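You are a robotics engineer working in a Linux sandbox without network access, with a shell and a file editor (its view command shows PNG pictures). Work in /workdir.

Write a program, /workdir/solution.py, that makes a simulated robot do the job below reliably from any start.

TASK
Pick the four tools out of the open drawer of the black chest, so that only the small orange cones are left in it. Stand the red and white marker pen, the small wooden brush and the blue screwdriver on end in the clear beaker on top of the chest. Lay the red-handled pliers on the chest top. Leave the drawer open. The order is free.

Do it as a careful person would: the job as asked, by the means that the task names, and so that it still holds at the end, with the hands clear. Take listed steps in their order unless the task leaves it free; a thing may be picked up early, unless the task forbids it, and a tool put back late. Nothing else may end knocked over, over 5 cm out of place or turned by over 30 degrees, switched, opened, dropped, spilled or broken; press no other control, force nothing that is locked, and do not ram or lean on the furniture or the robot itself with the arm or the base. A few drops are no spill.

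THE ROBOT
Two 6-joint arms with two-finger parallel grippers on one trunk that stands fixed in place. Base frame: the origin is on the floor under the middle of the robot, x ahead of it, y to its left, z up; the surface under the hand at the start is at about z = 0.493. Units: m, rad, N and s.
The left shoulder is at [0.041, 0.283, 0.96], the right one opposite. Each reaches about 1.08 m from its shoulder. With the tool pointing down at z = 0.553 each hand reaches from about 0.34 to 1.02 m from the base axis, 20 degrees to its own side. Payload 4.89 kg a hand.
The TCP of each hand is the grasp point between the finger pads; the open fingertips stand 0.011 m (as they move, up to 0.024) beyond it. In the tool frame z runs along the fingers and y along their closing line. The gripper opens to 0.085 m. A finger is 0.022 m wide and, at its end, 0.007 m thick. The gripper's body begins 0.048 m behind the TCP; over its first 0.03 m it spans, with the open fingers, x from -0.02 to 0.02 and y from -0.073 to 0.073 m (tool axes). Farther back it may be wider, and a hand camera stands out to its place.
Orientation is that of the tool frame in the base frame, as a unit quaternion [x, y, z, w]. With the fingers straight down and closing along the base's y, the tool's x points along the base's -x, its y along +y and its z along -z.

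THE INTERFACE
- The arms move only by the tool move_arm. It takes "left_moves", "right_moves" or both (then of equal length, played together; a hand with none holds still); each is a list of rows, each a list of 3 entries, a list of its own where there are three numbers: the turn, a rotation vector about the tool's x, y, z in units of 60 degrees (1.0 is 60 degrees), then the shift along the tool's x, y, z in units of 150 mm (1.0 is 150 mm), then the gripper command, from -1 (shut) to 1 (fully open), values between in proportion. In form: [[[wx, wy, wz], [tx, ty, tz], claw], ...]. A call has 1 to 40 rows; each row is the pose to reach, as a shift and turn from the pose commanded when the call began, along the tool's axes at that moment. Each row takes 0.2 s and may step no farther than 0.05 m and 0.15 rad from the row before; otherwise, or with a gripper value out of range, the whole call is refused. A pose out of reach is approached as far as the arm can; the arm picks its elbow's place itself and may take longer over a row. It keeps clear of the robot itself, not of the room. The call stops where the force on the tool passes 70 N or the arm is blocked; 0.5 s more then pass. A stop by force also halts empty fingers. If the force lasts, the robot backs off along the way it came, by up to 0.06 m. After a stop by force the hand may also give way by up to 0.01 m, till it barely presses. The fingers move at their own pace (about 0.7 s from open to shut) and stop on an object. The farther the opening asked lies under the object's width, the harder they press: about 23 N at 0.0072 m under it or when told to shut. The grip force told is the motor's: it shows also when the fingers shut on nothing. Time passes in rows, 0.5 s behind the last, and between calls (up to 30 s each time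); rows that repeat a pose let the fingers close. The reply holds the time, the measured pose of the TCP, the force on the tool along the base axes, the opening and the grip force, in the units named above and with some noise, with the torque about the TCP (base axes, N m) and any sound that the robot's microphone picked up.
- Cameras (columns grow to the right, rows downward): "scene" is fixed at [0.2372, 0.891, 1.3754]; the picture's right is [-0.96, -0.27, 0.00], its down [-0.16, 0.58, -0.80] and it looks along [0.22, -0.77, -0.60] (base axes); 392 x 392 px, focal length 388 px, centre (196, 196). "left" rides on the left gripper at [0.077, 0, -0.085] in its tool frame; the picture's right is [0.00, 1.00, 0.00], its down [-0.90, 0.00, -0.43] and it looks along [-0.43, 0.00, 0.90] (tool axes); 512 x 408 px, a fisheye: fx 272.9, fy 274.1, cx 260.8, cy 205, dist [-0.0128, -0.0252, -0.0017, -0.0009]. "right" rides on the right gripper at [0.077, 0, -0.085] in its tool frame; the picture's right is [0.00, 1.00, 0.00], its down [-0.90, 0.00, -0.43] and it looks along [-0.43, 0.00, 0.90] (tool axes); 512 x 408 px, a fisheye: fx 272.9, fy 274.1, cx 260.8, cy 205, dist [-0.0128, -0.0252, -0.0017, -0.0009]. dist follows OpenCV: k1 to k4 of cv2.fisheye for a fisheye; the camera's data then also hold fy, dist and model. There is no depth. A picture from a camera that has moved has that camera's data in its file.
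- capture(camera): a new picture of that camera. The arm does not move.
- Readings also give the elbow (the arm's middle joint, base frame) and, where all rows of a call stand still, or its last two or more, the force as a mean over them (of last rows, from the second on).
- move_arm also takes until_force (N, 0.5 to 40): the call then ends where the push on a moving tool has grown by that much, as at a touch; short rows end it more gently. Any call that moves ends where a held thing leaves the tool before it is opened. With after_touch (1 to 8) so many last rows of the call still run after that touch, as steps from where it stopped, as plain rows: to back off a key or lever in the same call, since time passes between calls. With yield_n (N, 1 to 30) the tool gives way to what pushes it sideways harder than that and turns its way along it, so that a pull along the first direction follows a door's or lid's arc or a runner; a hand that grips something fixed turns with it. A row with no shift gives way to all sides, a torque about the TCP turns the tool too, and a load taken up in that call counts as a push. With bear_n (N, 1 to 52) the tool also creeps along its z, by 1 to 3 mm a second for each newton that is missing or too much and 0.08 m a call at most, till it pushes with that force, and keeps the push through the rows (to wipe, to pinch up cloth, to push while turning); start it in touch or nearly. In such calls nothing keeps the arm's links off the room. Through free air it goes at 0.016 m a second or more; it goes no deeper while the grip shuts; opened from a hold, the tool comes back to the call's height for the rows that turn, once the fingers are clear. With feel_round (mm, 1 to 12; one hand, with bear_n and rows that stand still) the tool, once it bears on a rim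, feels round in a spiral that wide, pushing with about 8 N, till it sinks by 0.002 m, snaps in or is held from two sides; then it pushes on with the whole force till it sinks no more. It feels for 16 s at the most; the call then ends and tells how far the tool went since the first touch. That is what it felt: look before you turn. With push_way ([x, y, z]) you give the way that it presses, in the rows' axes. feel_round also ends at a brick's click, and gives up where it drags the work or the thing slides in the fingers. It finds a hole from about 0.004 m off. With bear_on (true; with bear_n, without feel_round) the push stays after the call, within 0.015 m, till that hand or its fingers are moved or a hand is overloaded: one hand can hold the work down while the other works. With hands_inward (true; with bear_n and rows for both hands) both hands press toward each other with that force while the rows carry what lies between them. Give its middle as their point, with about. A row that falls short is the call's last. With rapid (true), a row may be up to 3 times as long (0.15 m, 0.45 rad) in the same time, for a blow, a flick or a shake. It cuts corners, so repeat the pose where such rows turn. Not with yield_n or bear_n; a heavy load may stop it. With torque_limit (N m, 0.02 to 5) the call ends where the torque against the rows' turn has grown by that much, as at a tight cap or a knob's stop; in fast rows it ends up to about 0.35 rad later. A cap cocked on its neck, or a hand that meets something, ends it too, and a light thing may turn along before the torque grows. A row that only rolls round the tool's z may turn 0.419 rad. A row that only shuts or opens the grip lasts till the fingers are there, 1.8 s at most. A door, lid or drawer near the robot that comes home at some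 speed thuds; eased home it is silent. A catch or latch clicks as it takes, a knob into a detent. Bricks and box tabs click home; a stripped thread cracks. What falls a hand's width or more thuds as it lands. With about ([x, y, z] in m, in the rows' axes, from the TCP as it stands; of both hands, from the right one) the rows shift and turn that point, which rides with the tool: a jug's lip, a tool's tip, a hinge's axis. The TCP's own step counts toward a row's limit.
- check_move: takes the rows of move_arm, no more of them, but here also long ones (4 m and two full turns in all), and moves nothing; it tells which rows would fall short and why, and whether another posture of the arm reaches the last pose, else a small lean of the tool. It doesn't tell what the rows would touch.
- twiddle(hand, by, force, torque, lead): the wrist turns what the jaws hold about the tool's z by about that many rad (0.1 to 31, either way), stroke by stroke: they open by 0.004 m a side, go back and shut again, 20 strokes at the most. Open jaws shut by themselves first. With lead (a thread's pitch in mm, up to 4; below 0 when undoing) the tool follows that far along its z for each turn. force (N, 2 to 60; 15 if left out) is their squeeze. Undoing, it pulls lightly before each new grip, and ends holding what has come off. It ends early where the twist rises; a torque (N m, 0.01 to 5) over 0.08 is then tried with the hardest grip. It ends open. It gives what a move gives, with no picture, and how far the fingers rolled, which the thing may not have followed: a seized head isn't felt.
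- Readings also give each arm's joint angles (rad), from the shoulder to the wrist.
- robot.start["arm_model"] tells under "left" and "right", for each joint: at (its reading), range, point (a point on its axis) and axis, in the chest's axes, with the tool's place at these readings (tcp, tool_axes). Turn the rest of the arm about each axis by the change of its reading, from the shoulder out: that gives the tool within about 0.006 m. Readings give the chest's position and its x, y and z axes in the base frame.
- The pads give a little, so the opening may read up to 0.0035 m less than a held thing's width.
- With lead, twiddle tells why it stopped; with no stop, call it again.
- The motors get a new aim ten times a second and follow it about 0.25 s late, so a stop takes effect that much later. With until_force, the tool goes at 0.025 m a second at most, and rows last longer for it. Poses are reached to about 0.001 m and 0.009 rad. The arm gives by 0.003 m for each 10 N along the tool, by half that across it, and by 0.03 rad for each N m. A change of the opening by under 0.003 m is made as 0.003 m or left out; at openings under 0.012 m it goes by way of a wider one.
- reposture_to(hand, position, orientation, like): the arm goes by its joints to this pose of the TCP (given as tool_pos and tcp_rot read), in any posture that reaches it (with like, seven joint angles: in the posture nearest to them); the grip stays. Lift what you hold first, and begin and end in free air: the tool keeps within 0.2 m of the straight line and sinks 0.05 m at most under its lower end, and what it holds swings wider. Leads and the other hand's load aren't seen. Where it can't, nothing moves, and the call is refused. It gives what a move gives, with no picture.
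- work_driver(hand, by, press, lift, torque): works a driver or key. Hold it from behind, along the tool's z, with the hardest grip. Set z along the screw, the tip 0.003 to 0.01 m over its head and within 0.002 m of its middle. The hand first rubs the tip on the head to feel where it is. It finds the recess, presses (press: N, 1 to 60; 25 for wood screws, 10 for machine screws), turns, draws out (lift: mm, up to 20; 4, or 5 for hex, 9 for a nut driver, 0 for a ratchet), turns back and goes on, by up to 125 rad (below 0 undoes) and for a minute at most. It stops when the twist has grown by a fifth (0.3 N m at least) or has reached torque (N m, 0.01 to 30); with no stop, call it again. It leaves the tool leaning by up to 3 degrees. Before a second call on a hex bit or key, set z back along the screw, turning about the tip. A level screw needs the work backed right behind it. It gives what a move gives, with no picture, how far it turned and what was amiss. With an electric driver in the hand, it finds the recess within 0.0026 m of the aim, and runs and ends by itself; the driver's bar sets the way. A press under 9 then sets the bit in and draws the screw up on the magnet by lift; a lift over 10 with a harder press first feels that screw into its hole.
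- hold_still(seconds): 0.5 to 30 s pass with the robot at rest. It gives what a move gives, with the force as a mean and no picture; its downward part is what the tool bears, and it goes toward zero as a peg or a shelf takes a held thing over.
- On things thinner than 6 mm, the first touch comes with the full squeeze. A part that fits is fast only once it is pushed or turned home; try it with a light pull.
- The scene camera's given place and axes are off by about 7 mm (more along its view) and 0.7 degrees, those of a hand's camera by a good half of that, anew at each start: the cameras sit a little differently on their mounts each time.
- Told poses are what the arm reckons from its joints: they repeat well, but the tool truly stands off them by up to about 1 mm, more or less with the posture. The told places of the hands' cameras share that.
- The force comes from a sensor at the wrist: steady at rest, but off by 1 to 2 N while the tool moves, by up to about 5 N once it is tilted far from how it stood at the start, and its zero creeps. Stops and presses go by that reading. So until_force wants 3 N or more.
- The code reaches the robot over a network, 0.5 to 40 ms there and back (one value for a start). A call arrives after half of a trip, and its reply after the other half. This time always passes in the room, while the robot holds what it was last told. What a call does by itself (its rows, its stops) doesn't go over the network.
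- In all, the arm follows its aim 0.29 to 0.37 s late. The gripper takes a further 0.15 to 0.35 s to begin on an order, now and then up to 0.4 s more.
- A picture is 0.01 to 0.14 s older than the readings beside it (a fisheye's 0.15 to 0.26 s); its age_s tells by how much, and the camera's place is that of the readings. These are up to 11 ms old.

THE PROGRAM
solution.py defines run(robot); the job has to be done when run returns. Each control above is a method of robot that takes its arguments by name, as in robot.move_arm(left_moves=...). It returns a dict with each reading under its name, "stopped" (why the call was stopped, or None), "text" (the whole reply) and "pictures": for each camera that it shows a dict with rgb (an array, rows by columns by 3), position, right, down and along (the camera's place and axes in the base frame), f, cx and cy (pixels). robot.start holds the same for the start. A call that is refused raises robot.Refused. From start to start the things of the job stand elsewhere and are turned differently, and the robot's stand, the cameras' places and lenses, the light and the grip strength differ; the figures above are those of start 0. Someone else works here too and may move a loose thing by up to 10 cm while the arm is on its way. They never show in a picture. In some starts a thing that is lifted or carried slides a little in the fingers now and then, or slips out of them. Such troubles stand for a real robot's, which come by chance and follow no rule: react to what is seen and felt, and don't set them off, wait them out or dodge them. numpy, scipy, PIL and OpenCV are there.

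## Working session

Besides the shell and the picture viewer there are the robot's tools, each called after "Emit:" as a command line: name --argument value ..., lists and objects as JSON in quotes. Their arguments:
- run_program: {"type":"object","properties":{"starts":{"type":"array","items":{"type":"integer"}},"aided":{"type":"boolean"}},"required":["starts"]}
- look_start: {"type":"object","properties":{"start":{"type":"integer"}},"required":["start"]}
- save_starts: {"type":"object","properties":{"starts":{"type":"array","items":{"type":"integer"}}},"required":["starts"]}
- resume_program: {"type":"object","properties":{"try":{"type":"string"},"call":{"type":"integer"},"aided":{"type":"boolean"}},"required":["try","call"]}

Start 0 reads:
time: 0.0
left_tool_pos: [0.5145, 0.2225, 1.1878]
left_tcp_rot: [0.0, 1.0, 0.0, 0.0]
left_ft_force: [0.0, 0.0, 0.0]
left_moment: [0.0, 0.0, 0.0]
left_gripper_width: 0.0851
left_finger_force: 0.1
left_joint angles: [0.136, -0.03, 0.0, 1.484, 1.456, 1.571, 0.136]
left_elbow: [0.0468, 0.4149, 1.385]
right_tool_pos: [0.5184, -0.2125, 1.2163]
right_tcp_rot: [0.0, 1.0, 0.0, 0.0]
right_ft_force: [0.0, 0.0, 0.0]
right_moment: [0.0, 0.0, 0.0]
right_gripper_width: 0.0851
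right_finger_force: 0.0
right_joint angles: [0.155, 0.0, 0.0, 1.382, 1.382, 1.571, 0.155]
right_elbow: [0.0589, -0.413, 1.3849]
chest position: [-0.0001, 0.0001, 0.9599]
chest axes: [[1.0, -0.0002, 0.0], [0.0002, 1.0, 0.0], [0.0, 0.0, 1.0]]
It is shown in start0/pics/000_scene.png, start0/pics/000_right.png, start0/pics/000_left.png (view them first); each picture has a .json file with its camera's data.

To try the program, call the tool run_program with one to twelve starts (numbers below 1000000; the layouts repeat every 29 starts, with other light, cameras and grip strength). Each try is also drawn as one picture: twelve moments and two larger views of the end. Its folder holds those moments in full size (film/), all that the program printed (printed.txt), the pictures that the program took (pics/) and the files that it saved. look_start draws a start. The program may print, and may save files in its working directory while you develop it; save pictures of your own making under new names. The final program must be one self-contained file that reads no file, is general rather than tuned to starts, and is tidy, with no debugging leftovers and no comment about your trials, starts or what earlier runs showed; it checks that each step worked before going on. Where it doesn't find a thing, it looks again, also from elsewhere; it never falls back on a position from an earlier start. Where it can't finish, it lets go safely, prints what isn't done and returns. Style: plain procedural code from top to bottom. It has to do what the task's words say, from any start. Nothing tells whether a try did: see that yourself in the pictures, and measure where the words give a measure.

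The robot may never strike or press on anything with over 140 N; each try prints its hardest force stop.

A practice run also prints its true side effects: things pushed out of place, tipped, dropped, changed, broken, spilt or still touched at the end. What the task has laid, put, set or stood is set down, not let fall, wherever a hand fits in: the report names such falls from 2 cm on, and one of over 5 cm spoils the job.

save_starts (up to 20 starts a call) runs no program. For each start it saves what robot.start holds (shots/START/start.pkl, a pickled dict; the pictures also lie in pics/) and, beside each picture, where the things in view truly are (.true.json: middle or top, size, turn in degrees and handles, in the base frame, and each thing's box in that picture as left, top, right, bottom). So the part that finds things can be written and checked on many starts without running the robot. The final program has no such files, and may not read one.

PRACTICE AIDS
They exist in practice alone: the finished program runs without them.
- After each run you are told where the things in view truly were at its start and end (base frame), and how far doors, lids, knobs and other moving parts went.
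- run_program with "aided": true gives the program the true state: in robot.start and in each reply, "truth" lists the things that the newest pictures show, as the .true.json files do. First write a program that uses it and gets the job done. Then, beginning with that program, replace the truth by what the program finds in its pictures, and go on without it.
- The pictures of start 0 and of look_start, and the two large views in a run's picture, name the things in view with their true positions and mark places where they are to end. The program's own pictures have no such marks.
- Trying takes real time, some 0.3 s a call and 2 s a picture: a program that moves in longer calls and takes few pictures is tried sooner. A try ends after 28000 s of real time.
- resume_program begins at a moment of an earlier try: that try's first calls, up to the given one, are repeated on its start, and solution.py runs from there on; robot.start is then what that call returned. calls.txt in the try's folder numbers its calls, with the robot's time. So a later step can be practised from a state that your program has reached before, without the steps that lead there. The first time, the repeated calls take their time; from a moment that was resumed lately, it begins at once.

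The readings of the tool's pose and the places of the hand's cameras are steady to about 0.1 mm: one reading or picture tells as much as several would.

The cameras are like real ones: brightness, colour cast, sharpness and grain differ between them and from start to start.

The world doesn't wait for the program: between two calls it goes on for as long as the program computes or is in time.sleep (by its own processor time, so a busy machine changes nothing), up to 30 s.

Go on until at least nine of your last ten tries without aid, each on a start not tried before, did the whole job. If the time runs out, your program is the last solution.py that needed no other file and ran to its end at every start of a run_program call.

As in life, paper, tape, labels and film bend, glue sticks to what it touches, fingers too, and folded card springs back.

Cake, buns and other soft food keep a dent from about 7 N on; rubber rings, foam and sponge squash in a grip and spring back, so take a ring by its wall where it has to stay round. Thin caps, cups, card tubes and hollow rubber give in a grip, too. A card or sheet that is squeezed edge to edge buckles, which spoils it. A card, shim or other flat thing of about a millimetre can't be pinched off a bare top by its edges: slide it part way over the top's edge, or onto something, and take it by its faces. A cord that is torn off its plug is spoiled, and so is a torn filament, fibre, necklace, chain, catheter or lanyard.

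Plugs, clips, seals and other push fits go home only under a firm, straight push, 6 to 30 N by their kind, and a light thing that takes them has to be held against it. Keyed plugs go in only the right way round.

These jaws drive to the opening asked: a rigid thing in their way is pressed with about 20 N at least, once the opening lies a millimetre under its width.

```bash
cd /workdir; ls -laR . | head -50; cat start0/pics/*.json; nproc; free -g; python3 -c "import numpy, scipy, cv2, PIL; print(numpy.__version__, scipy.__version__, cv2.__version__, PIL.__version__)"; pip list 2>/dev/null
```

```text
.:
total 16
drwxr-xr-x  4 agent agent 4096 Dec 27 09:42 .
drwxr-xr-x 22 root  root  4096 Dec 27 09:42 ..
drwxr-xr-x  2 agent agent 4096 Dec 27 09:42 pics
drwxr-xr-x  3 agent agent 4096 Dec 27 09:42 start0

./pics:
total 8
drwxr-xr-x 2 agent agent 4096 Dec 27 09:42 .
drwxr-xr-x 4 agent agent 4096 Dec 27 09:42 ..

./start0:
total 12
drwxr-xr-x 3 agent agent 4096 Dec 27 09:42 .
drwxr-xr-x 4 agent agent 4096 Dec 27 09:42 ..
drwxr-xr-x 2 agent agent 4096 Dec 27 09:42 pics

./start0/pics:
total 728
drwxr-xr-x 2 agent agent   4096 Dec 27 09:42 .
drwxr-xr-x 3 agent agent   4096 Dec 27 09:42 ..
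-rw-r--r-- 1 agent agent    270 Jan  1  1970 000_left.json
-rw-r--r-- 1 agent agent 259920 Jan  1  1970 000_left.png
-rw-r--r-- 1 agent agent    275 Jan  1  1970 000_right.json
-rw-r--r-- 1 agent agent 244692 Jan  1  1970 000_right.png
-rw-r--r-- 1 agent agent    198 Jan  1  1970 000_scene.json
-rw-r--r-- 1 agent agent 216122 Jan  1  1970 000_scene.png
{"position": [0.4381, 0.2224, 1.2736], "right": [0.001, 1.0, 0.0007], "down": [0.9023, -0.0012, 0.431], "along": [0.431, 0.0001, -0.9023], "f": 272.9, "cx": 260.8, "cy": 205.0, "fy": 274.1, "dist": [-0.0128, -0.0252, -0.0017, -0.0009], "model": "fisheye", "age_s": 0.22}{"position": [0.4412, -0.2128, 1.3011], "right": [0.0005, 1.0, 0.0004], "down": [0.9026, -0.0006, 0.4306], "along": [0.4306, 0.0002, -0.9026], "f": 272.9, "cx": 260.8, "cy": 205.0, "fy": 274.1, "dist": [-0.0128, -0.0252, -0.0017, -0.0009], "model": "fisheye", "age_s": 0.202}{"position": [0.2372, 0.891, 1.3754], "right": [-0.9627, -0.2707, 0.0], "down": [-0.1623, 0.5773, -0.8002], "along": [0.2166, -0.7703, -0.5997], "f": 388.0, "cx": 196.0, "cy": 196.0, "age_s": 0.042}2
               total        used        free      shared  buff/cache   available
Mem:               3           0           3           0           0           3
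Swap:              0           0           0
2.3.5 1.16.1 4.12.0 12.3.0
```

View /workdir/start0/pics/000_scene.png

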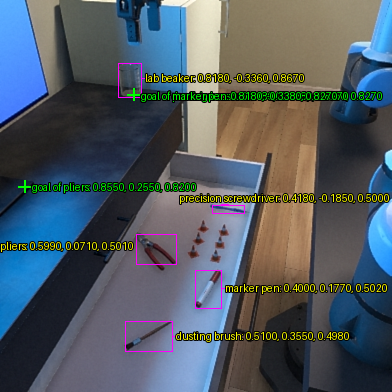

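View /workdir/start0/pics/000_right.png

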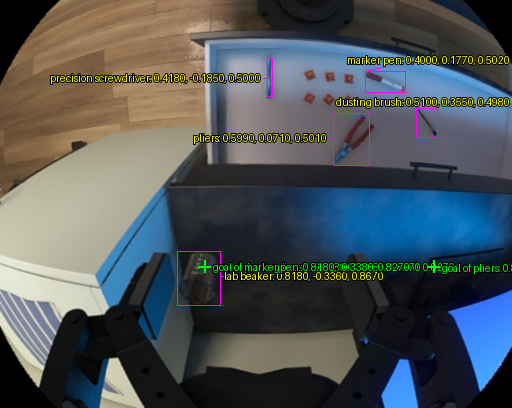

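View /workdir/start0/pics/000_left.png

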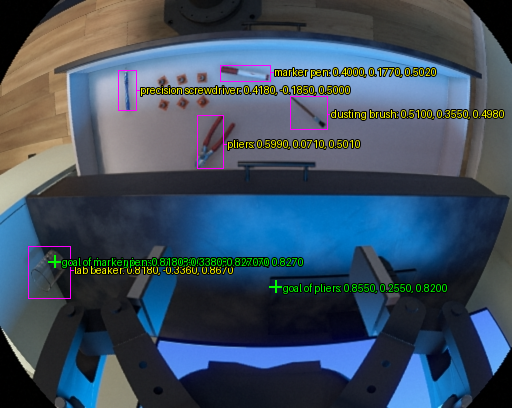

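Emit:
save_starts --starts '[0,1,2,3,4,5,6,7,8,9,10,11,12,13,14,15,16,17,18,19]'

```text
shots/0: start.pkl, pics/000_scene.true.json, pics/000_right.true.json, pics/000_left.true.json
shots/1: start.pkl, pics/000_scene.true.json, pics/000_right.true.json, pics/000_left.true.json
shots/2: start.pkl, pics/000_scene.true.json, pics/000_right.true.json, pics/000_left.true.json
shots/3: start.pkl, pics/000_scene.true.json, pics/000_right.true.json, pics/000_left.true.json
shots/4: start.pkl, pics/000_scene.true.json, pics/000_right.true.json, pics/000_left.true.json
shots/5: start.pkl, pics/000_scene.true.json, pics/000_right.true.json, pics/000_left.true.json
shots/6: start.pkl, pics/000_scene.true.json, pics/000_right.true.json, pics/000_left.true.json
shots/7: start.pkl, pics/000_scene.true.json, pics/000_right.true.json, pics/000_left.true.json
shots/8: start.pkl, pics/000_scene.true.json, pics/000_right.true.json, pics/000_left.true.json
shots/9: start.pkl, pics/000_scene.true.json, pics/000_right.true.json, pics/000_left.true.json
shots/10: start.pkl, pics/000_scene.true.json, pics/000_right.true.json, pics/000_left.true.json
shots/11: start.pkl, pics/000_scene.true.json, pics/000_right.true.json, pics/000_left.true.json
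shots/12: start.pkl, pics/000_scene.true.json, pics/000_right.true.json, pics/000_left.true.json
shots/13: start.pkl, pics/000_scene.true.json, pics/000_right.true.json, pics/000_left.true.json
shots/14: start.pkl, pics/000_scene.true.json, pics/000_right.true.json, pics/000_left.true.json
shots/15: start.pkl, pics/000_scene.true.json, pics/000_right.true.json, pics/000_left.true.json
shots/16: start.pkl, pics/000_scene.true.json, pics/000_right.true.json, pics/000_left.true.json
shots/17: start.pkl, pics/000_scene.true.json, pics/000_right.true.json, pics/000_left.true.json
shots/18: start.pkl, pics/000_scene.true.json, pics/000_right.true.json, pics/000_left.true.json
shots/19: start.pkl, pics/000_scene.true.json, pics/000_right.true.json, pics/000_left.true.json
```

Emit:
look_start --start 1

```text
time: 0.0
left_tool_pos: [0.5356, 0.164, 1.1577]
left_tcp_rot: [0.0, 1.0, 0.0, 0.0]
left_ft_force: [0.0, 0.0, 0.0]
left_moment: [0.0, 0.0, 0.0]
left_gripper_width: 0.0852
left_finger_force: 0.1
left_joint angles: [0.243, 0.075, 0.0, 1.456, 1.531, 1.571, 0.243]
left_elbow: [0.089, 0.4062, 1.3839]
right_tool_pos: [0.5678, -0.3623, 1.1591]
right_tcp_rot: [0.0, 1.0, 0.0, 0.0]
right_ft_force: [0.0, 0.0, 0.0]
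right_moment: [0.0, 0.0, 0.0]
right_gripper_width: 0.0852
right_finger_force: 0.1
right_joint angles: [-0.152, 0.003, 0.0, 1.525, 1.531, 1.571, -0.152]
right_elbow: [0.0631, -0.4128, 1.3851]
chest position: [-0.0, 0.0001, 0.9599]
chest axes: [[1.0, 0.0, 0.0], [0.0, 1.0, 0.0], [0.0, 0.0, 1.0]]
pictures: runs/002_start1/pics/000_scene.png, runs/002_start1/pics/000_right.png, runs/002_start1/pics/000_left.png
```

```bash
cd /workdir; ls -R shots/0; cat shots/0/pics/*.true.json; python3 -c "
import pickle
d=pickle.load(open('shots/0/start.pkl','rb'))
for k,v in d.items():
    if k=='pictures':
        for c,p in v.items(): print(c,{a:(b if a!='rgb' else b.shape) for a,b in p.items()})
    else: print(k,repr(v))
"
```

```text
shots/0:
pics
start.pkl

shots/0/pics:
000_left.json
000_left.png
000_left.true.json
000_right.json
000_right.png
000_right.true.json
000_scene.json
000_scene.png
000_scene.true.json
{"time_s": 0.0, "things": [{"name": "precision screwdriver", "centre": [0.418, -0.185, 0.5], "size": [0.012, 0.012, 0.113], "yaw": -90.0, "tilt": 90, "foot_top_z": [0.493, 0.506], "box": [118, 70, 136, 110]}, {"name": "lab beaker", "centre": [0.818, -0.336, 0.867], "size": [0.075, 0.071, 0.095], "yaw": -98.0, "tilt": 0, "foot_top_z": [0.82, 0.915], "box": [28, 246, 70, 298]}, {"name": "dusting brush", "centre": [0.51, 0.355, 0.498], "size": [0.13, 0.014, 0.008], "yaw": 50.0, "tilt": 0, "foot_top_z": [0.493, 0.502], "box": [290, 96, 327, 129]}, {"name": "marker pen", "centre": [0.4, 0.177, 0.502], "size": [0.135, 0.02, 0.018], "yaw": -102.0, "tilt": 0, "foot_top_z": [0.493, 0.511], "box": [220, 65, 270, 81]}, {"name": "pliers", "centre": [0.599, 0.071, 0.501], "size": [0.173, 0.04, 0.016], "yaw": -36.0, "tilt": 1, "foot_top_z": [0.492, 0.51], "handles": [[0.571, 0.101, 0.5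]], "box": [197, 115, 223, 168]}, {"name": "black chest top", "top": [0.855, 0.255, 0.82], "size": [1.288, 0.438], "yaw": -90.0}]}{"time_s": 0.0, "things": [{"name": "precision screwdriver", "centre": [0.418, -0.185, 0.5], "size": [0.012, 0.012, 0.113], "yaw": -90.0, "tilt": 90, "foot_top_z": [0.493, 0.506], "box": [267, 58, 272, 96]}, {"name": "lab beaker", "centre": [0.818, -0.336, 0.867], "size": [0.075, 0.071, 0.095], "yaw": -98.0, "tilt": 0, "foot_top_z": [0.82, 0.915], "box": [177, 251, 220, 305]}, {"name": "dusting brush", "centre": [0.51, 0.355, 0.498], "size": [0.13, 0.014, 0.008], "yaw": 50.0, "tilt": 0, "foot_top_z": [0.493, 0.502], "box": [416, 108, 437, 137]}, {"name": "marker pen", "centre": [0.4, 0.177, 0.502], "size": [0.135, 0.02, 0.018], "yaw": -102.0, "tilt": 0, "foot_top_z": [0.493, 0.511], "box": [365, 71, 405, 92]}, {"name": "pliers", "centre": [0.599, 0.071, 0.501], "size": [0.173, 0.04, 0.016], "yaw": -36.0, "tilt": 1, "foot_top_z": [0.492, 0.51], "handles": [[0.571, 0.101, 0.5]], "box": [333, 113, 369, 165]}, {"name": "black chest top", "top": [0.855, 0.255, 0.82], "size": [1.288, 0.438], "yaw": -90.0}]}{"time_s": 0.0, "things": [{"name": "precision screwdriver", "centre": [0.418, -0.185, 0.5], "size": [0.012, 0.012, 0.113], "yaw": -90.0, "tilt": 90, "foot_top_z": [0.493, 0.506], "box": [212, 205, 244, 213]}, {"name": "lab beaker", "centre": [0.818, -0.336, 0.867], "size": [0.075, 0.071, 0.095], "yaw": -98.0, "tilt": 0, "foot_top_z": [0.82, 0.915], "box": [118, 63, 141, 97]}, {"name": "dusting brush", "centre": [0.51, 0.355, 0.498], "size": [0.13, 0.014, 0.008], "yaw": 50.0, "tilt": 0, "foot_top_z": [0.493, 0.502], "box": [125, 321, 172, 351]}, {"name": "marker pen", "centre": [0.4, 0.177, 0.502], "size": [0.135, 0.02, 0.018], "yaw": -102.0, "tilt":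 0, "foot_top_z": [0.493, 0.511], "box": [195, 270, 221, 308]}, {"name": "pliers", "centre": [0.599, 0.071, 0.501], "size": [0.173, 0.04, 0.016], "yaw": -36.0, "tilt": 1, "foot_top_z": [0.492, 0.51], "handles": [[0.571, 0.101, 0.5]], "box": [136, 234, 176, 264]}, {"name": "black chest top", "top": [0.855, 0.255, 0.82], "size": [1.288, 0.438], "yaw": -90.0}]}stopped None
text 'time: 0.0\nleft_tool_pos: [0.5145, 0.2225, 1.1878]\nleft_tcp_rot: [0.0, 1.0, 0.0, 0.0]\nleft_ft_force: [0.0, 0.0, 0.0]\nleft_moment: [0.0, 0.0, 0.0]\nleft_gripper_width: 0.0851\nleft_finger_force: 0.1\nleft_joint angles: [0.136, -0.03, 0.0, 1.484, 1.456, 1.571, 0.136]\nleft_elbow: [0.0468, 0.4149, 1.385]\nright_tool_pos: [0.5184, -0.2125, 1.2163]\nright_tcp_rot: [0.0, 1.0, 0.0, 0.0]\nright_ft_force: [0.0, 0.0, 0.0]\nright_moment: [0.0, 0.0, 0.0]\nright_gripper_width: 0.0851\nright_finger_force: 0.0\nright_joint angles: [0.155, 0.0, 0.0, 1.382, 1.382, 1.571, 0.155]\nright_elbow: [0.0589, -0.413, 1.3849]\nchest position: [-0.0001, 0.0001, 0.9599]\nchest axes: [[1.0, -0.0002, 0.0], [0.0002, 1.0, 0.0], [0.0, 0.0, 1.0]]'
time 0.0
left_tool_pos [0.5145, 0.2225, 1.1878]
left_tcp_rot [0.0, 1.0, 0.0, 0.0]
left_ft_force [0.0, 0.0, 0.0]
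left_moment [0.0, 0.0, 0.0]
left_gripper_width 0.0851
left_finger_force 0.1
left_joint angles [0.136, -0.03, 0.0, 1.484, 1.456, 1.571, 0.136]
left_elbow [0.0468, 0.4149, 1.385]
right_tool_pos [0.5184, -0.2125, 1.2163]
right_tcp_rot [0.0, 1.0, 0.0, 0.0]
right_ft_force [0.0, 0.0, 0.0]
right_moment [0.0, 0.0, 0.0]
right_gripper_width 0.0851
right_finger_force 0.0
right_joint angles [0.155, 0.0, 0.0, 1.382, 1.382, 1.571, 0.155]
right_elbow [0.0589, -0.413, 1.3849]
chest position [-0.0001, 0.0001, 0.9599]
chest axes [[1.0, -0.0002, 0.0], [0.0002, 1.0, 0.0], [0.0, 0.0, 1.0]]
scene {'position': array([0.2372, 0.891 , 1.3754]), 'right': array([-0.9627, -0.2707,  0.    ]), 'down': array([-0.1623,  0.5773, -0.8002]), 'along': array([ 0.2166, -0.7703, -0.5997]), 'f': 388.0, 'cx': 196.0, 'cy': 196.0, 'age_s': 0.042, 'rgb': (392, 392, 3)}
right {'position': array([ 0.4412, -0.2128,  1.3011]), 'right': array([5.e-04, 1.e+00, 4.e-04]), 'down': array([ 9.026e-01, -6.000e-04,  4.306e-01]), 'along': array([ 4.306e-01,  2.000e-04, -9.026e-01]), 'f': 272.9, 'cx': 260.8, 'cy': 205.0, 'fy': 274.1, 'dist': array([-0.0128, -0.0252, -0.0017, -0.0009]), 'model': 'fisheye', 'age_s': 0.202, 'rgb': (408, 512, 3)}
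left {'position': array([0.4381, 0.2224, 1.2736]), 'right': array([1.e-03, 1.e+00, 7.e-04]), 'down': array([ 0.9023, -0.0012,  0.431 ]), 'along': array([ 4.310e-01,  1.000e-04, -9.023e-01]), 'f': 272.9, 'cx': 260.8, 'cy': 205.0, 'fy': 274.1, 'dist': array([-0.0128, -0.0252, -0.0017, -0.0009]), 'model': 'fisheye', 'age_s': 0.22, 'rgb': (408, 512, 3)}
arm_model {'left': {'at': [0.13561, -0.02915, 0.0, 1.48405, 1.45508, 1.5708, 0.13544], 'range': [[-2.96706, 2.96706], [-1.65806, 1.95477], [0.0, 0.0], [0.03491, 2.86234], [-1.15192, 4.76475], [-2.96706, 2.96706], [-3.05433, 3.05433]], 'point': [[0.06, 0.42, 0.0], [0.0414, 0.2833, 0.0], [0.0414, 0.2833, 0.0], [0.0468, 0.4147, 0.4248], [0.4326, 0.3621, 0.4701], [0.4154, 0.2363, 0.4701], [0.5145, 0.2228, 0.3702]], 'axis': [[0.0, 0.0, -1.0], [0.1351, 0.9908, 0.0], [0.0, 0.0, 0.0], [0.1351, 0.9908, 0.0], [-0.1351, -0.9908, 0.0], [0.9908, -0.1351, 0.0001], [-0.0002, -0.0001, 1.0]], 'slides': [False, False, False, False, False, False, False], 'tcp': [0.5145, 0.2228, 0.2281], 'tool_axes': [[-1.0, 0.0, -0.0002], [0.0, 1.0, 0.0001], [0.0002, 0.0001, -1.0]]}, 'right': {'at': [0.15516, 0.0, 0.0, 1.38248, 1.38195, 1.57062, 0.15499], 'range': [[-2.96706, 2.96706], [-1.65806, 1.95477], [0.0, 0.0], [0.03491, 2.86234], [-1.15192, 4.76475], [-2.96706, 2.96706], [-3.05433, 3.05433]], 'point': [[0.06, -0.42, 0.0], [0.0387, -0.2837, 0.0], [0.0387, -0.2837, 0.0], [0.0589, -0.4131, 0.425], [0.4394, -0.3536, 0.4984], [0.4197, -0.2281, 0.4984], [0.5185, -0.2126, 0.3984]], 'axis': [[0.0, 0.0, 1.0], [-0.1545, 0.988, 0.0], [0.0, 0.0, 0.0], [-0.1545, 0.988, 0.0], [0.1545, -0.988, 0.0], [-0.988, -0.1545, 0.0004], [-0.0004, 0.0001, -1.0]], 'slides': [False, False, False, False, False, False, False], 'tcp': [0.5184, -0.2126, 0.2563], 'tool_axes': [[-1.0, -0.0002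, 0.0004], [-0.0002, 1.0, 0.0001], [-0.0004, 0.0001, -1.0]]}}
```

Emit:
save_starts --starts '[20,21,22,23,24,25,26,27,28]'

```text
shots/20: start.pkl, pics/000_scene.true.json, pics/000_right.true.json, pics/000_left.true.json
shots/21: start.pkl, pics/000_scene.true.json, pics/000_right.true.json, pics/000_left.true.json
shots/22: start.pkl, pics/000_scene.true.json, pics/000_right.true.json, pics/000_left.true.json
shots/23: start.pkl, pics/000_scene.true.json, pics/000_right.true.json, pics/000_left.true.json
shots/24: start.pkl, pics/000_scene.true.json, pics/000_right.true.json, pics/000_left.true.json
shots/25: start.pkl, pics/000_scene.true.json, pics/000_right.true.json, pics/000_left.true.json
shots/26: start.pkl, pics/000_scene.true.json, pics/000_right.true.json, pics/000_left.true.json
shots/27: start.pkl, pics/000_scene.true.json, pics/000_right.true.json, pics/000_left.true.json
shots/28: start.pkl, pics/000_scene.true.json, pics/000_right.true.json, pics/000_left.true.json
```

```bash
cd /workdir; cat > dump.py <<'E'
import json,pickle,glob,sys
for s in range(29):
    T={}
    for c in ['scene','left','right']:
        for t in json.load(open(f'shots/{s}/pics/000_{c}.true.json'))['things']:
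            T.setdefault(t['name'],t).setdefault('cams',[]).append(c[0])
    d=pickle.load(open(f'shots/{s}/start.pkl','rb'))
    print('==',s,d['left_tool_pos'],d['right_tool_pos'],d['pictures']['scene']['position'],d['chest position'])
    for n in sorted(T):
        t=T[n]; print('   ',n,t.get('centre',t.get('top')),t['size'],t['yaw'],t.get('tilt'),t.get('foot_top_z'),t.get('handles',''),''.join(t['cams']))
E
python3 dump.py
```

```text
== 0 [0.5145, 0.2225, 1.1878] [0.5184, -0.2125, 1.2163] [0.2372 0.891  1.3754] [-0.0001, 0.0001, 0.9599]
    black chest top [0.855, 0.255, 0.82] [1.288, 0.438] -90.0 None None  slr
    dusting brush [0.51, 0.355, 0.498] [0.13, 0.014, 0.008] 50.0 0 [0.493, 0.502]  slr
    lab beaker [0.818, -0.336, 0.867] [0.075, 0.071, 0.095] -98.0 0 [0.82, 0.915]  slr
    marker pen [0.4, 0.177, 0.502] [0.135, 0.02, 0.018] -102.0 0 [0.493, 0.511]  slr
    pliers [0.599, 0.071, 0.501] [0.173, 0.04, 0.016] -36.0 1 [0.492, 0.51] [[0.571, 0.101, 0.5]] slr
    precision screwdriver [0.418, -0.185, 0.5] [0.012, 0.012, 0.113] -90.0 90 [0.493, 0.506]  slr
== 1 [0.5356, 0.164, 1.1577] [0.5678, -0.3623, 1.1591] [0.668  0.7266 1.4596] [-0.0, 0.0001, 0.9599]
    black chest top [1.055, 0.255, 0.82] [1.288, 0.438] -90.0 None None  slr
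    dusting brush [0.802, 0.035, 0.498] [0.13, 0.014, 0.008] -116.0 0 [0.493, 0.502]  slr
    lab beaker [1.046, -0.1, 0.867] [0.075, 0.071, 0.095] 129.0 0 [0.82, 0.915]  slr
    marker pen [0.586, 0.236, 0.502] [0.135, 0.02, 0.018] 52.0 0 [0.493, 0.511]  slr
    pliers [0.815, -0.164, 0.501] [0.173, 0.04, 0.016] 127.0 1 [0.492, 0.51] [[0.833, -0.2, 0.5]] slr
    precision screwdriver [0.619, -0.185, 0.5] [0.012, 0.012, 0.113] -90.0 90 [0.493, 0.506]  slr
== 2 [0.4979, 0.2593, 1.221] [0.5116, -0.2297, 1.2155] [0.6837 0.9125 1.4655] [-0.0001, -0.0, 0.9599]
    black chest top [1.055, 0.255, 0.82] [1.288, 0.438] -90.0 None None  slr
    dusting brush [0.674, 0.365, 0.498] [0.13, 0.014, 0.008] -120.0 0 [0.493, 0.502]  slr
    lab beaker [1.059, -0.23, 0.867] [0.075, 0.071, 0.095] 82.0 0 [0.82, 0.915]  slr
    marker pen [0.612, 0.159, 0.502] [0.135, 0.02, 0.018] 156.0 0 [0.493, 0.511]  slr
    pliers [0.758, 0.065, 0.501] [0.173, 0.04, 0.016] 96.0 1 [0.492, 0.51] [[0.755, 0.024, 0.5]] slr
    precision screwdriver [0.618, -0.185, 0.5] [0.012, 0.012, 0.113] -90.0 90 [0.493, 0.506]  slr
== 3 [0.4619, 0.1097, 1.2105] [0.5065, -0.2394, 1.1617] [0.7717 0.6405 1.5508] [0.0001, -0.0001, 0.96]
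    black chest top [1.055, 0.255, 0.82] [1.288, 0.438] -90.0 None None  slr
    dusting brush [0.778, 0.213, 0.498] [0.13, 0.014, 0.008] 84.0 0 [0.493, 0.502]  slr
    lab beaker [0.933, -0.331, 0.867] [0.075, 0.071, 0.095] 134.0 0 [0.82, 0.915]  slr
    marker pen [0.612, 0.157, 0.502] [0.135, 0.02, 0.018] 176.0 0 [0.493, 0.511]  slr
    pliers [0.668, -0.126, 0.501] [0.173, 0.04, 0.016] 174.0 1 [0.492, 0.51] [[0.707, -0.138, 0.5]] slr
    precision screwdriver [0.618, -0.185, 0.5] [0.012, 0.012, 0.113] -90.0 90 [0.493, 0.506]  slr
== 4 [0.536, 0.1646, 1.1786] [0.5336, -0.1716, 1.1568] [0.3927 0.7207 1.5129] [-0.0002, -0.0, 0.96]
    black chest top [1.055, 0.255, 0.82] [1.288, 0.438] -90.0 None None  slr
    dusting brush [0.653, 0.278, 0.498] [0.13, 0.014, 0.008] -98.0 0 [0.493, 0.502]  slr
    lab beaker [0.925, -0.125, 0.867] [0.075, 0.071, 0.095] 79.0 0 [0.82, 0.915]  slr
    marker pen [0.587, 0.172, 0.502] [0.135, 0.02, 0.018] -66.0 0 [0.493, 0.511]  slr
    pliers [0.799, -0.094, 0.501] [0.173, 0.04, 0.016] -139.0 1 [0.492, 0.51] [[0.835, -0.073, 0.5]] slr
    precision screwdriver [0.619, -0.185, 0.5] [0.012, 0.012, 0.113] -90.0 90 [0.493, 0.506]  slr
== 5 [0.4468, 0.1597, 1.2201] [0.511, -0.2306, 1.2281] [0.4036 0.9269 1.7099] [-0.0001, -0.0001, 0.9599]
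    black chest top [1.055, 0.205, 0.82] [1.288, 0.438] -90.0 None None  slr
    dusting brush [0.667, 0.193, 0.498] [0.13, 0.014, 0.008] -74.0 0 [0.493, 0.502]  slr
    lab beaker [0.985, 0.04, 0.867] [0.075, 0.071, 0.095] 76.0 0 [0.82, 0.915]  slr
    marker pen [0.584, 0.146, 0.502] [0.135, 0.02, 0.018] -106.0 0 [0.493, 0.511]  slr
    pliers [0.822, -0.016, 0.501] [0.173, 0.04, 0.016] -111.0 1 [0.492, 0.51] [[0.844, 0.019, 0.5]] slr
    precision screwdriver [0.618, -0.235, 0.5] [0.012, 0.012, 0.113] -90.0 90 [0.493, 0.506]  slr
== 6 [0.5642, 0.2251, 1.1451] [0.5067, -0.2401, 1.183] [ 0.4141 -0.764   1.3129] [-0.0001, 0.0, 0.9599]
    black chest top [1.055, 0.255, 0.82] [1.288, 0.438] -90.0 None None  slr
    dusting brush [0.84, 0.055, 0.498] [0.13, 0.014, 0.008] 88.0 0 [0.493, 0.502]  slr
    lab beaker [0.984, 0.069, 0.867] [0.075, 0.071, 0.095] 117.0 0 [0.82, 0.915]  slr
    marker pen [0.606, 0.17, 0.502] [0.135, 0.02, 0.018] -8.0 0 [0.493, 0.511]  slr
    pliers [0.823, -0.127, 0.501] [0.173, 0.04, 0.016] -76.0 1 [0.492, 0.51] [[0.82, -0.086, 0.5]] slr
    precision screwdriver [0.618, -0.185, 0.5] [0.012, 0.012, 0.113] -90.0 90 [0.493, 0.506]  slr
== 7 [0.5424, 0.3282, 1.2189] [0.3822, -0.0688, 1.2141] [ 0.5149 -0.5269  1.5509] [-0.0001, -0.0001, 0.96]
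    black chest top [1.005, 0.305, 0.82] [1.288, 0.438] -90.0 None None  slr
    dusting brush [0.527, 0.407, 0.498] [0.13, 0.014, 0.008] 68.0 0 [0.493, 0.502]  slr
    lab beaker [0.932, 0.091, 0.867] [0.075, 0.071, 0.095] 143.0 0 [0.82, 0.915]  slr
    marker pen [0.531, 0.249, 0.502] [0.135, 0.02, 0.018] -61.0 0 [0.493, 0.511]  slr
    pliers [0.759, 0.212, 0.501] [0.173, 0.04, 0.016] 104.0 1 [0.492, 0.51] [[0.761, 0.17, 0.5]] slr
    precision screwdriver [0.568, -0.135, 0.5] [0.012, 0.012, 0.113] -90.0 90 [0.493, 0.506]  slr
== 8 [0.4966, 0.2601, 1.1987] [0.51, -0.2326, 1.1642] [ 0.7867 -0.648   1.6012] [0.0, 0.0002, 0.96]
    black chest top [1.055, 0.205, 0.82] [1.288, 0.438] -90.0 None None  slr
    dusting brush [0.608, 0.285, 0.498] [0.13, 0.014, 0.008] 154.0 0 [0.493, 0.502]  slr
    lab beaker [0.884, -0.3, 0.867] [0.075, 0.071, 0.095] 20.0 0 [0.82, 0.915]  slr
    marker pen [0.545, 0.113, 0.502] [0.135, 0.02, 0.018] -91.0 0 [0.493, 0.511]  slr
    pliers [0.774, 0.071, 0.501] [0.173, 0.04, 0.016] -114.0 1 [0.492, 0.51] [[0.797, 0.105, 0.5]] slr
    precision screwdriver [0.618, -0.235, 0.5] [0.012, 0.012, 0.113] -90.0 90 [0.493, 0.506]  slr
== 9 [0.5155, 0.3395, 1.1379] [0.536, -0.1652, 1.127] [0.8294 0.7785 1.4806] [0.0, 0.0001, 0.9601]
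    black chest top [1.055, 0.255, 0.82] [1.288, 0.438] -90.0 None None  slr
    dusting brush [0.671, 0.325, 0.498] [0.13, 0.014, 0.008] 167.0 0 [0.493, 0.502]  slr
    lab beaker [0.918, -0.188, 0.867] [0.075, 0.071, 0.095] 74.0 0 [0.82, 0.915]  slr
    marker pen [0.592, 0.224, 0.502] [0.135, 0.02, 0.018] 87.0 0 [0.493, 0.511]  slr
    pliers [0.75, 0.179, 0.501] [0.173, 0.04, 0.016] 86.0 1 [0.492, 0.51] [[0.739, 0.14, 0.5]] slr
    precision screwdriver [0.619, -0.185, 0.5] [0.012, 0.012, 0.113] -90.0 90 [0.493, 0.506]  slr
== 10 [0.534, 0.1709, 1.1625] [0.499, -0.2558, 1.1475] [0.9423 0.6015 1.6146] [0.0, 0.0001, 0.9601]
    black chest top [1.055, 0.205, 0.82] [1.288, 0.438] -90.0 None None  slr
    dusting brush [0.618, 0.273, 0.498] [0.13, 0.014, 0.008] 178.0 0 [0.493, 0.502]  slr
    lab beaker [1.01, -0.198, 0.867] [0.075, 0.071, 0.095] 57.0 0 [0.82, 0.915]  slr
    marker pen [0.567, 0.186, 0.502] [0.135, 0.02, 0.018] -67.0 0 [0.493, 0.511]  slr
    pliers [0.781, -0.176, 0.501] [0.173, 0.04, 0.016] 128.0 1 [0.492, 0.51] [[0.8, -0.212, 0.5]] slr
    precision screwdriver [0.619, -0.235, 0.5] [0.012, 0.012, 0.113] -90.0 90 [0.493, 0.506]  slr
== 11 [0.5114, 0.229, 1.1885] [0.5589, -0.2519, 1.1647] [0.5401 0.7402 1.4488] [0.0001, -0.0, 0.9601]
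    black chest top [1.055, 0.255, 0.82] [1.288, 0.438] -90.0 None None  slr
    dusting brush [0.808, 0.24, 0.498] [0.13, 0.014, 0.008] 95.0 0 [0.493, 0.502]  slr
    lab beaker [0.914, 0.107, 0.867] [0.075, 0.071, 0.095] -92.0 0 [0.82, 0.915]  slr
    marker pen [0.61, 0.177, 0.502] [0.135, 0.02, 0.018] -27.0 0 [0.493, 0.511]  slr
    pliers [0.819, -0.111, 0.501] [0.173, 0.04, 0.016] 128.0 1 [0.492, 0.51] [[0.838, -0.147, 0.5]] slr
    precision screwdriver [0.618, -0.185, 0.5] [0.012, 0.012, 0.113] -90.0 90 [0.493, 0.506]  slr
== 12 [0.5091, 0.236, 1.1418] [0.4946, -0.2637, 1.1702] [ 0.6817 -0.5498  1.6542] [-0.0, -0.0, 0.96]
    black chest top [0.855, 0.255, 0.82] [1.288, 0.438] -90.0 None None  slr
    dusting brush [0.608, 0.293, 0.498] [0.13, 0.014, 0.008] 33.0 0 [0.493, 0.502]  slr
    lab beaker [0.915, -0.104, 0.867] [0.075, 0.071, 0.095] 164.0 0 [0.82, 0.915]  slr
    marker pen [0.401, 0.236, 0.502] [0.135, 0.02, 0.018] -154.0 0 [0.493, 0.511]  slr
    pliers [0.57, -0.226, 0.501] [0.173, 0.04, 0.016] -50.0 1 [0.492, 0.51] [[0.55, -0.19, 0.5]] slr
    precision screwdriver [0.419, -0.185, 0.5] [0.012, 0.012, 0.113] -90.0 90 [0.493, 0.506]  slr
== 13 [0.5135, 0.2246, 1.2077] [0.5076, -0.2385, 1.1879] [ 0.4784 -0.737   1.3487] [-0.0, -0.0, 0.9599]
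    black chest top [1.055, 0.255, 0.82] [1.288, 0.438] -90.0 None None  slr
    dusting brush [0.771, 0.245, 0.498] [0.13, 0.014, 0.008] -22.0 0 [0.493, 0.502]  slr
    lab beaker [0.977, -0.058, 0.867] [0.075, 0.071, 0.095] -79.0 0 [0.82, 0.915]  slr
    marker pen [0.615, 0.164, 0.502] [0.135, 0.02, 0.018] 37.0 0 [0.493, 0.511]  slr
    pliers [0.732, -0.133, 0.501] [0.173, 0.04, 0.016] -174.0 1 [0.492, 0.51] [[0.773, -0.136, 0.5]] slr
    precision screwdriver [0.618, -0.185, 0.5] [0.012, 0.012, 0.113] -90.0 90 [0.493, 0.506]  slr
== 14 [0.4544, 0.1354, 1.1893] [0.489, -0.2737, 1.2126] [ 0.6872 -0.7459  1.6065] [-0.0001, -0.0001, 0.96]
    black chest top [1.055, 0.205, 0.82] [1.288, 0.438] -90.0 None None  slr
    dusting brush [0.748, 0.205, 0.498] [0.13, 0.014, 0.008] 16.0 0 [0.493, 0.502]  slr
    lab beaker [0.986, -0.355, 0.867] [0.075, 0.071, 0.095] 167.0 0 [0.82, 0.915]  slr
    marker pen [0.598, 0.158, 0.502] [0.135, 0.02, 0.018] -46.0 0 [0.493, 0.511]  slr
    pliers [0.798, -0.006, 0.501] [0.173, 0.04, 0.016] 93.0 1 [0.492, 0.51] [[0.792, -0.047, 0.5]] slr
    precision screwdriver [0.618, -0.235, 0.5] [0.012, 0.012, 0.113] -90.0 90 [0.493, 0.506]  slr
== 15 [0.5322, 0.1749, 1.1779] [0.4389, -0.18, 1.2342] [ 0.3931 -0.6443  1.4341] [0.0002, 0.0001, 0.96]
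    black chest top [1.055, 0.255, 0.82] [1.288, 0.438] -90.0 None None  slr
    dusting brush [0.82, 0.028, 0.498] [0.13, 0.014, 0.008] 101.0 0 [0.493, 0.502]  slr
    lab beaker [0.996, -0.035, 0.867] [0.075, 0.071, 0.095] -81.0 0 [0.82, 0.915]  slr
    marker pen [0.593, 0.21, 0.502] [0.135, 0.02, 0.018] 61.0 0 [0.493, 0.511]  slr
    pliers [0.745, -0.095, 0.501] [0.173, 0.04, 0.016] -98.0 1 [0.492, 0.51] [[0.758, -0.056, 0.5]] slr
    precision screwdriver [0.619, -0.185, 0.5] [0.012, 0.012, 0.113] -90.0 90 [0.493, 0.506]  slr
== 16 [0.4376, 0.1829, 1.2205] [0.4984, -0.2544, 1.1894] [ 0.3285 -0.6534  1.39  ] [0.0001, 0.0, 0.9599]
    black chest top [1.055, 0.305, 0.82] [1.288, 0.438] -90.0 None None  slr
    dusting brush [0.815, 0.261, 0.498] [0.13, 0.014, 0.008] -124.0 0 [0.493, 0.502]  slr
    lab beaker [0.941, -0.065, 0.867] [0.075, 0.071, 0.095] 18.0 0 [0.82, 0.915]  slr
    marker pen [0.599, 0.249, 0.502] [0.135, 0.02, 0.018] -54.0 0 [0.493, 0.511]  slr
    pliers [0.851, -0.116, 0.501] [0.173, 0.04, 0.016] 77.0 1 [0.492, 0.51] [[0.834, -0.154, 0.5]] slr
    precision screwdriver [0.618, -0.135, 0.5] [0.012, 0.012, 0.113] -90.0 90 [0.493, 0.506]  slr
== 17 [0.5303, 0.1819, 1.1805] [0.5193, -0.2112, 1.1331] [0.6634 0.8487 1.836 ] [-0.0, -0.0002, 0.9602]
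    black chest top [0.855, 0.155, 0.82] [1.288, 0.438] -90.0 None None  slr
    dusting brush [0.612, 0.245, 0.498] [0.13, 0.014, 0.008] -17.0 0 [0.493, 0.502]  slr
    lab beaker [0.855, -0.116, 0.867] [0.075, 0.071, 0.095] 109.0 0 [0.82, 0.915]  slr
    marker pen [0.408, 0.064, 0.502] [0.135, 0.02, 0.018] -124.0 0 [0.493, 0.511]  slr
    pliers [0.608, -0.045, 0.501] [0.173, 0.04, 0.016] 106.0 1 [0.492, 0.51] [[0.612, -0.086, 0.5]] slr
    precision screwdriver [0.418, -0.285, 0.5] [0.012, 0.012, 0.113] -90.0 90 [0.493, 0.506]  slr
== 18 [0.5106, 0.2318, 1.1605] [0.4941, -0.2644, 1.1948] [ 0.2084 -0.9448  1.8196] [-0.0001, -0.0, 0.9599]
    black chest top [0.855, 0.155, 0.82] [1.288, 0.438] -90.0 None None  slr
    dusting brush [0.409, 0.252, 0.498] [0.13, 0.014, 0.008] -126.0 0 [0.493, 0.502]  slr
    lab beaker [0.888, -0.295, 0.867] [0.075, 0.071, 0.095] 58.0 0 [0.82, 0.915]  slr
    marker pen [0.411, 0.08, 0.502] [0.135, 0.02, 0.018] -56.0 0 [0.493, 0.511]  slr
    pliers [0.594, 0.119, 0.501] [0.173, 0.04, 0.016] 60.0 1 [0.492, 0.51] [[0.567, 0.088, 0.5]] slr
    precision screwdriver [0.418, -0.285, 0.5] [0.012, 0.012, 0.113] -90.0 90 [0.493, 0.506]  slr
== 19 [0.5258, 0.1948, 1.128] [0.5055, -0.2422, 1.1616] [0.3496 0.9254 1.747 ] [-0.0002, -0.0, 0.96]
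    black chest top [1.005, 0.255, 0.82] [1.288, 0.438] -90.0 None None  slr
    dusting brush [0.769, 0.243, 0.498] [0.13, 0.014, 0.008] -144.0 0 [0.493, 0.502]  slr
    lab beaker [0.94, -0.306, 0.867] [0.075, 0.071, 0.095] 55.0 0 [0.82, 0.915]  slr
    marker pen [0.567, 0.166, 0.502] [0.135, 0.02, 0.018] -89.0 0 [0.493, 0.511]  slr
    pliers [0.761, 0.083, 0.501] [0.173, 0.04, 0.016] 80.0 1 [0.492, 0.51] [[0.746, 0.045, 0.5]] slr
    precision screwdriver [0.568, -0.185, 0.5] [0.012, 0.012, 0.113] -90.0 90 [0.493, 0.506]  slr
== 20 [0.4975, 0.2587, 1.1448] [0.4519, -0.143, 1.216] [ 0.6446 -0.5282  1.6631] [-0.0001, -0.0, 0.9599]
    black chest top [1.055, 0.255, 0.82] [1.288, 0.438] -90.0 None None  slr
    dusting brush [0.607, 0.351, 0.498] [0.13, 0.014, 0.008] -166.0 0 [0.493, 0.502]  slr
    lab beaker [0.899, -0.244, 0.867] [0.075, 0.071, 0.095] -155.0 0 [0.82, 0.915]  slr
    marker pen [0.589, 0.229, 0.502] [0.135, 0.02, 0.018] 50.0 0 [0.493, 0.511]  slr
    pliers [0.797, 0.171, 0.501] [0.173, 0.04, 0.016] -108.0 1 [0.492, 0.51] [[0.817, 0.208, 0.5]] slr
    precision screwdriver [0.619, -0.185, 0.5] [0.012, 0.012, 0.113] -90.0 90 [0.493, 0.506]  slr
== 21 [0.5647, 0.2426, 1.1837] [0.5092, -0.2347, 1.1819] [ 0.8051 -0.4462  1.6471] [-0.0001, -0.0001, 0.9599]
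    black chest top [1.055, 0.305, 0.82] [1.288, 0.438] -90.0 None None  slr
    dusting brush [0.732, 0.355, 0.498] [0.13, 0.014, 0.008] 66.0 0 [0.493, 0.502]  slr
    lab beaker [0.954, -0.118, 0.867] [0.075, 0.071, 0.095] 59.0 0 [0.82, 0.915]  slr
    marker pen [0.602, 0.18, 0.502] [0.135, 0.02, 0.018] 15.0 0 [0.493, 0.511]  slr
    pliers [0.786, -0.051, 0.501] [0.173, 0.04, 0.016] -131.0 1 [0.492, 0.51] [[0.818, -0.026, 0.5]] slr
    precision screwdriver [0.618, -0.135, 0.5] [0.012, 0.012, 0.113] -90.0 90 [0.493, 0.506]  slr
== 22 [0.5269, 0.1921, 1.1939] [0.5242, -0.1989, 1.1928] [0.7003 0.6005 1.6166] [-0.0001, -0.0001, 0.9599]
    black chest top [1.055, 0.255, 0.82] [1.288, 0.438] -90.0 None None  slr
    dusting brush [0.715, 0.235, 0.498] [0.13, 0.014, 0.008] 175.0 0 [0.493, 0.502]  slr
    lab beaker [1.0, -0.282, 0.867] [0.075, 0.071, 0.095] -165.0 0 [0.82, 0.915]  slr
    marker pen [0.602, 0.158, 0.502] [0.135, 0.02, 0.018] 158.0 0 [0.493, 0.511]  slr
    pliers [0.819, 0.034, 0.501] [0.173, 0.04, 0.016] 121.0 1 [0.492, 0.51] [[0.833, -0.005, 0.5]] slr
    precision screwdriver [0.618, -0.185, 0.5] [0.012, 0.012, 0.113] -90.0 90 [0.493, 0.506]  slr
== 23 [0.56, 0.2113, 1.1497] [0.4946, -0.263, 1.1901] [0.7514 0.6138 1.5139] [-0.0, 0.0001, 0.96]
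    black chest top [1.055, 0.205, 0.82] [1.288, 0.438] -90.0 None None  slr
    dusting brush [0.744, 0.109, 0.498] [0.13, 0.014, 0.008] 110.0 0 [0.493, 0.502]  slr
    lab beaker [0.911, -0.347, 0.867] [0.075, 0.071, 0.095] -140.0 0 [0.82, 0.915]  slr
    marker pen [0.602, 0.115, 0.502] [0.135, 0.02, 0.018] 91.0 0 [0.493, 0.511]  slr
    pliers [0.786, -0.126, 0.501] [0.173, 0.04, 0.016] 90.0 1 [0.492, 0.51] [[0.778, -0.167, 0.5]] slr
    precision screwdriver [0.618, -0.235, 0.5] [0.012, 0.012, 0.113] -90.0 90 [0.493, 0.506]  slr
== 24 [0.6018, 0.2923, 1.1645] [0.501, -0.2518, 1.1722] [ 0.8473 -0.6535  1.5349] [0.0002, 0.0, 0.96]
    black chest top [1.105, 0.305, 0.82] [1.288, 0.438] -90.0 None None  slr
    dusting brush [0.856, 0.189, 0.498] [0.13, 0.014, 0.008] 154.0 0 [0.493, 0.502]  slr
    lab beaker [0.939, -0.234, 0.867] [0.075, 0.071, 0.095] -142.0 0 [0.82, 0.915]  slr
    marker pen [0.644, 0.236, 0.502] [0.135, 0.02, 0.018] -53.0 0 [0.493, 0.511]  slr
    pliers [0.857, -0.125, 0.501] [0.173, 0.04, 0.016] 96.0 1 [0.492, 0.51] [[0.854, -0.166, 0.5]] slr
    precision screwdriver [0.668, -0.135, 0.5] [0.012, 0.012, 0.113] -90.0 90 [0.493, 0.506]  slr
== 25 [0.5579, 0.2254, 1.1304] [0.5334, -0.1724, 1.1582] [0.3429 0.8399 1.3692] [-0.0001, 0.0001, 0.9601]
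    black chest top [1.055, 0.255, 0.82] [1.288, 0.438] -90.0 None None  slr
    dusting brush [0.573, 0.322, 0.498] [0.13, 0.014, 0.008] -89.0 0 [0.493, 0.502]  slr
    lab beaker [0.889, -0.293, 0.867] [0.075, 0.071, 0.095] -10.0 0 [0.82, 0.915]  slr
    marker pen [0.604, 0.181, 0.502] [0.135, 0.02, 0.018] 19.0 0 [0.493, 0.511]  slr
    pliers [0.81, 0.114, 0.501] [0.173, 0.04, 0.016] 130.0 1 [0.492, 0.51] [[0.83, 0.078, 0.5]] slr
    precision screwdriver [0.619, -0.185, 0.5] [0.012, 0.012, 0.113] -90.0 90 [0.493, 0.506]  slr
== 26 [0.4499, 0.1496, 1.1979] [0.5655, -0.394, 1.1529] [ 0.0467 -0.5842  1.4139] [0.0, 0.0001, 0.9598]
    black chest top [1.005, 0.205, 0.82] [1.288, 0.438] -90.0 None None  slr
    dusting brush [0.748, 0.154, 0.498] [0.13, 0.014, 0.008] 12.0 0 [0.493, 0.502]  slr
    lab beaker [1.002, -0.249, 0.867] [0.075, 0.071, 0.095] 144.0 0 [0.82, 0.915]  slr
    marker pen [0.545, 0.139, 0.502] [0.135, 0.02, 0.018] -144.0 0 [0.493, 0.511]  slr
    pliers [0.75, -0.236, 0.501] [0.173, 0.04, 0.016] -68.0 1 [0.492, 0.51] [[0.742, -0.196, 0.5]] slr
    precision screwdriver [0.568, -0.235, 0.5] [0.012, 0.012, 0.113] -90.0 90 [0.493, 0.506]  slr
== 27 [0.559, 0.2376, 1.1709] [0.5029, -0.2472, 1.2287] [ 0.4703 -0.6673  1.5114] [0.0, -0.0001, 0.96]
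    black chest top [1.005, 0.255, 0.82] [1.288, 0.438] -90.0 None None  slr
    dusting brush [0.705, 0.192, 0.498] [0.13, 0.014, 0.008] -11.0 0 [0.493, 0.502]  slr
    lab beaker [1.017, 0.006, 0.867] [0.075, 0.071, 0.095] 160.0 0 [0.82, 0.915]  slr
    marker pen [0.524, 0.196, 0.502] [0.135, 0.02, 0.018] -101.0 0 [0.493, 0.511]  slr
    pliers [0.731, -0.128, 0.501] [0.173, 0.04, 0.016] 8.0 1 [0.492, 0.51] [[0.69, -0.126, 0.5]] slr
    precision screwdriver [0.568, -0.185, 0.5] [0.012, 0.012, 0.113] -90.0 90 [0.493, 0.506]  slr
== 28 [0.6213, 0.3013, 1.1292] [0.52, -0.2094, 1.1897] [ 0.8576 -0.6626  1.51  ] [0.0002, 0.0001, 0.9599]
    black chest top [1.005, 0.255, 0.82] [1.288, 0.438] -90.0 None None  slr
    dusting brush [0.66, 0.322, 0.498] [0.13, 0.014, 0.008] 10.0 0 [0.493, 0.502]  slr
    lab beaker [0.855, -0.248, 0.867] [0.075, 0.071, 0.095] 133.0 0 [0.82, 0.915]  slr
    marker pen [0.523, 0.224, 0.502] [0.135, 0.02, 0.018] 61.0 0 [0.493, 0.511]  slr
    pliers [0.739, 0.096, 0.501] [0.173, 0.04, 0.016] 112.0 1 [0.492, 0.51] [[0.747, 0.055, 0.5]] slr
    precision screwdriver [0.568, -0.185, 0.5] [0.012, 0.012, 0.113] -90.0 90 [0.493, 0.506]  slr
```

```bash
cd /workdir; mkdir -p v; python3 -c "
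import pickle,numpy as np,cv2
for name,cam,rng in [('a','left',range(0,12)),('b','left',range(12,24)),('c','scene',range(0,20))]:
    ims=[pickle.load(open(f'shots/{s}/start.pkl','rb'))['pictures'][cam]['rgb'].copy() for s in rng]
    for s,i in zip(rng,ims): cv2.putText(i,str(s),(5,20),0,0.7,(255,255,0),2)
    n=4 if cam!='scene' else 5
    M=np.vstack([np.hstack(ims[i:i+n]) for i in range(0,len(ims),n)])
    cv2.imwrite(f'v/{name}.png',M[...,::-1])
"
```

```text
(no output)
```

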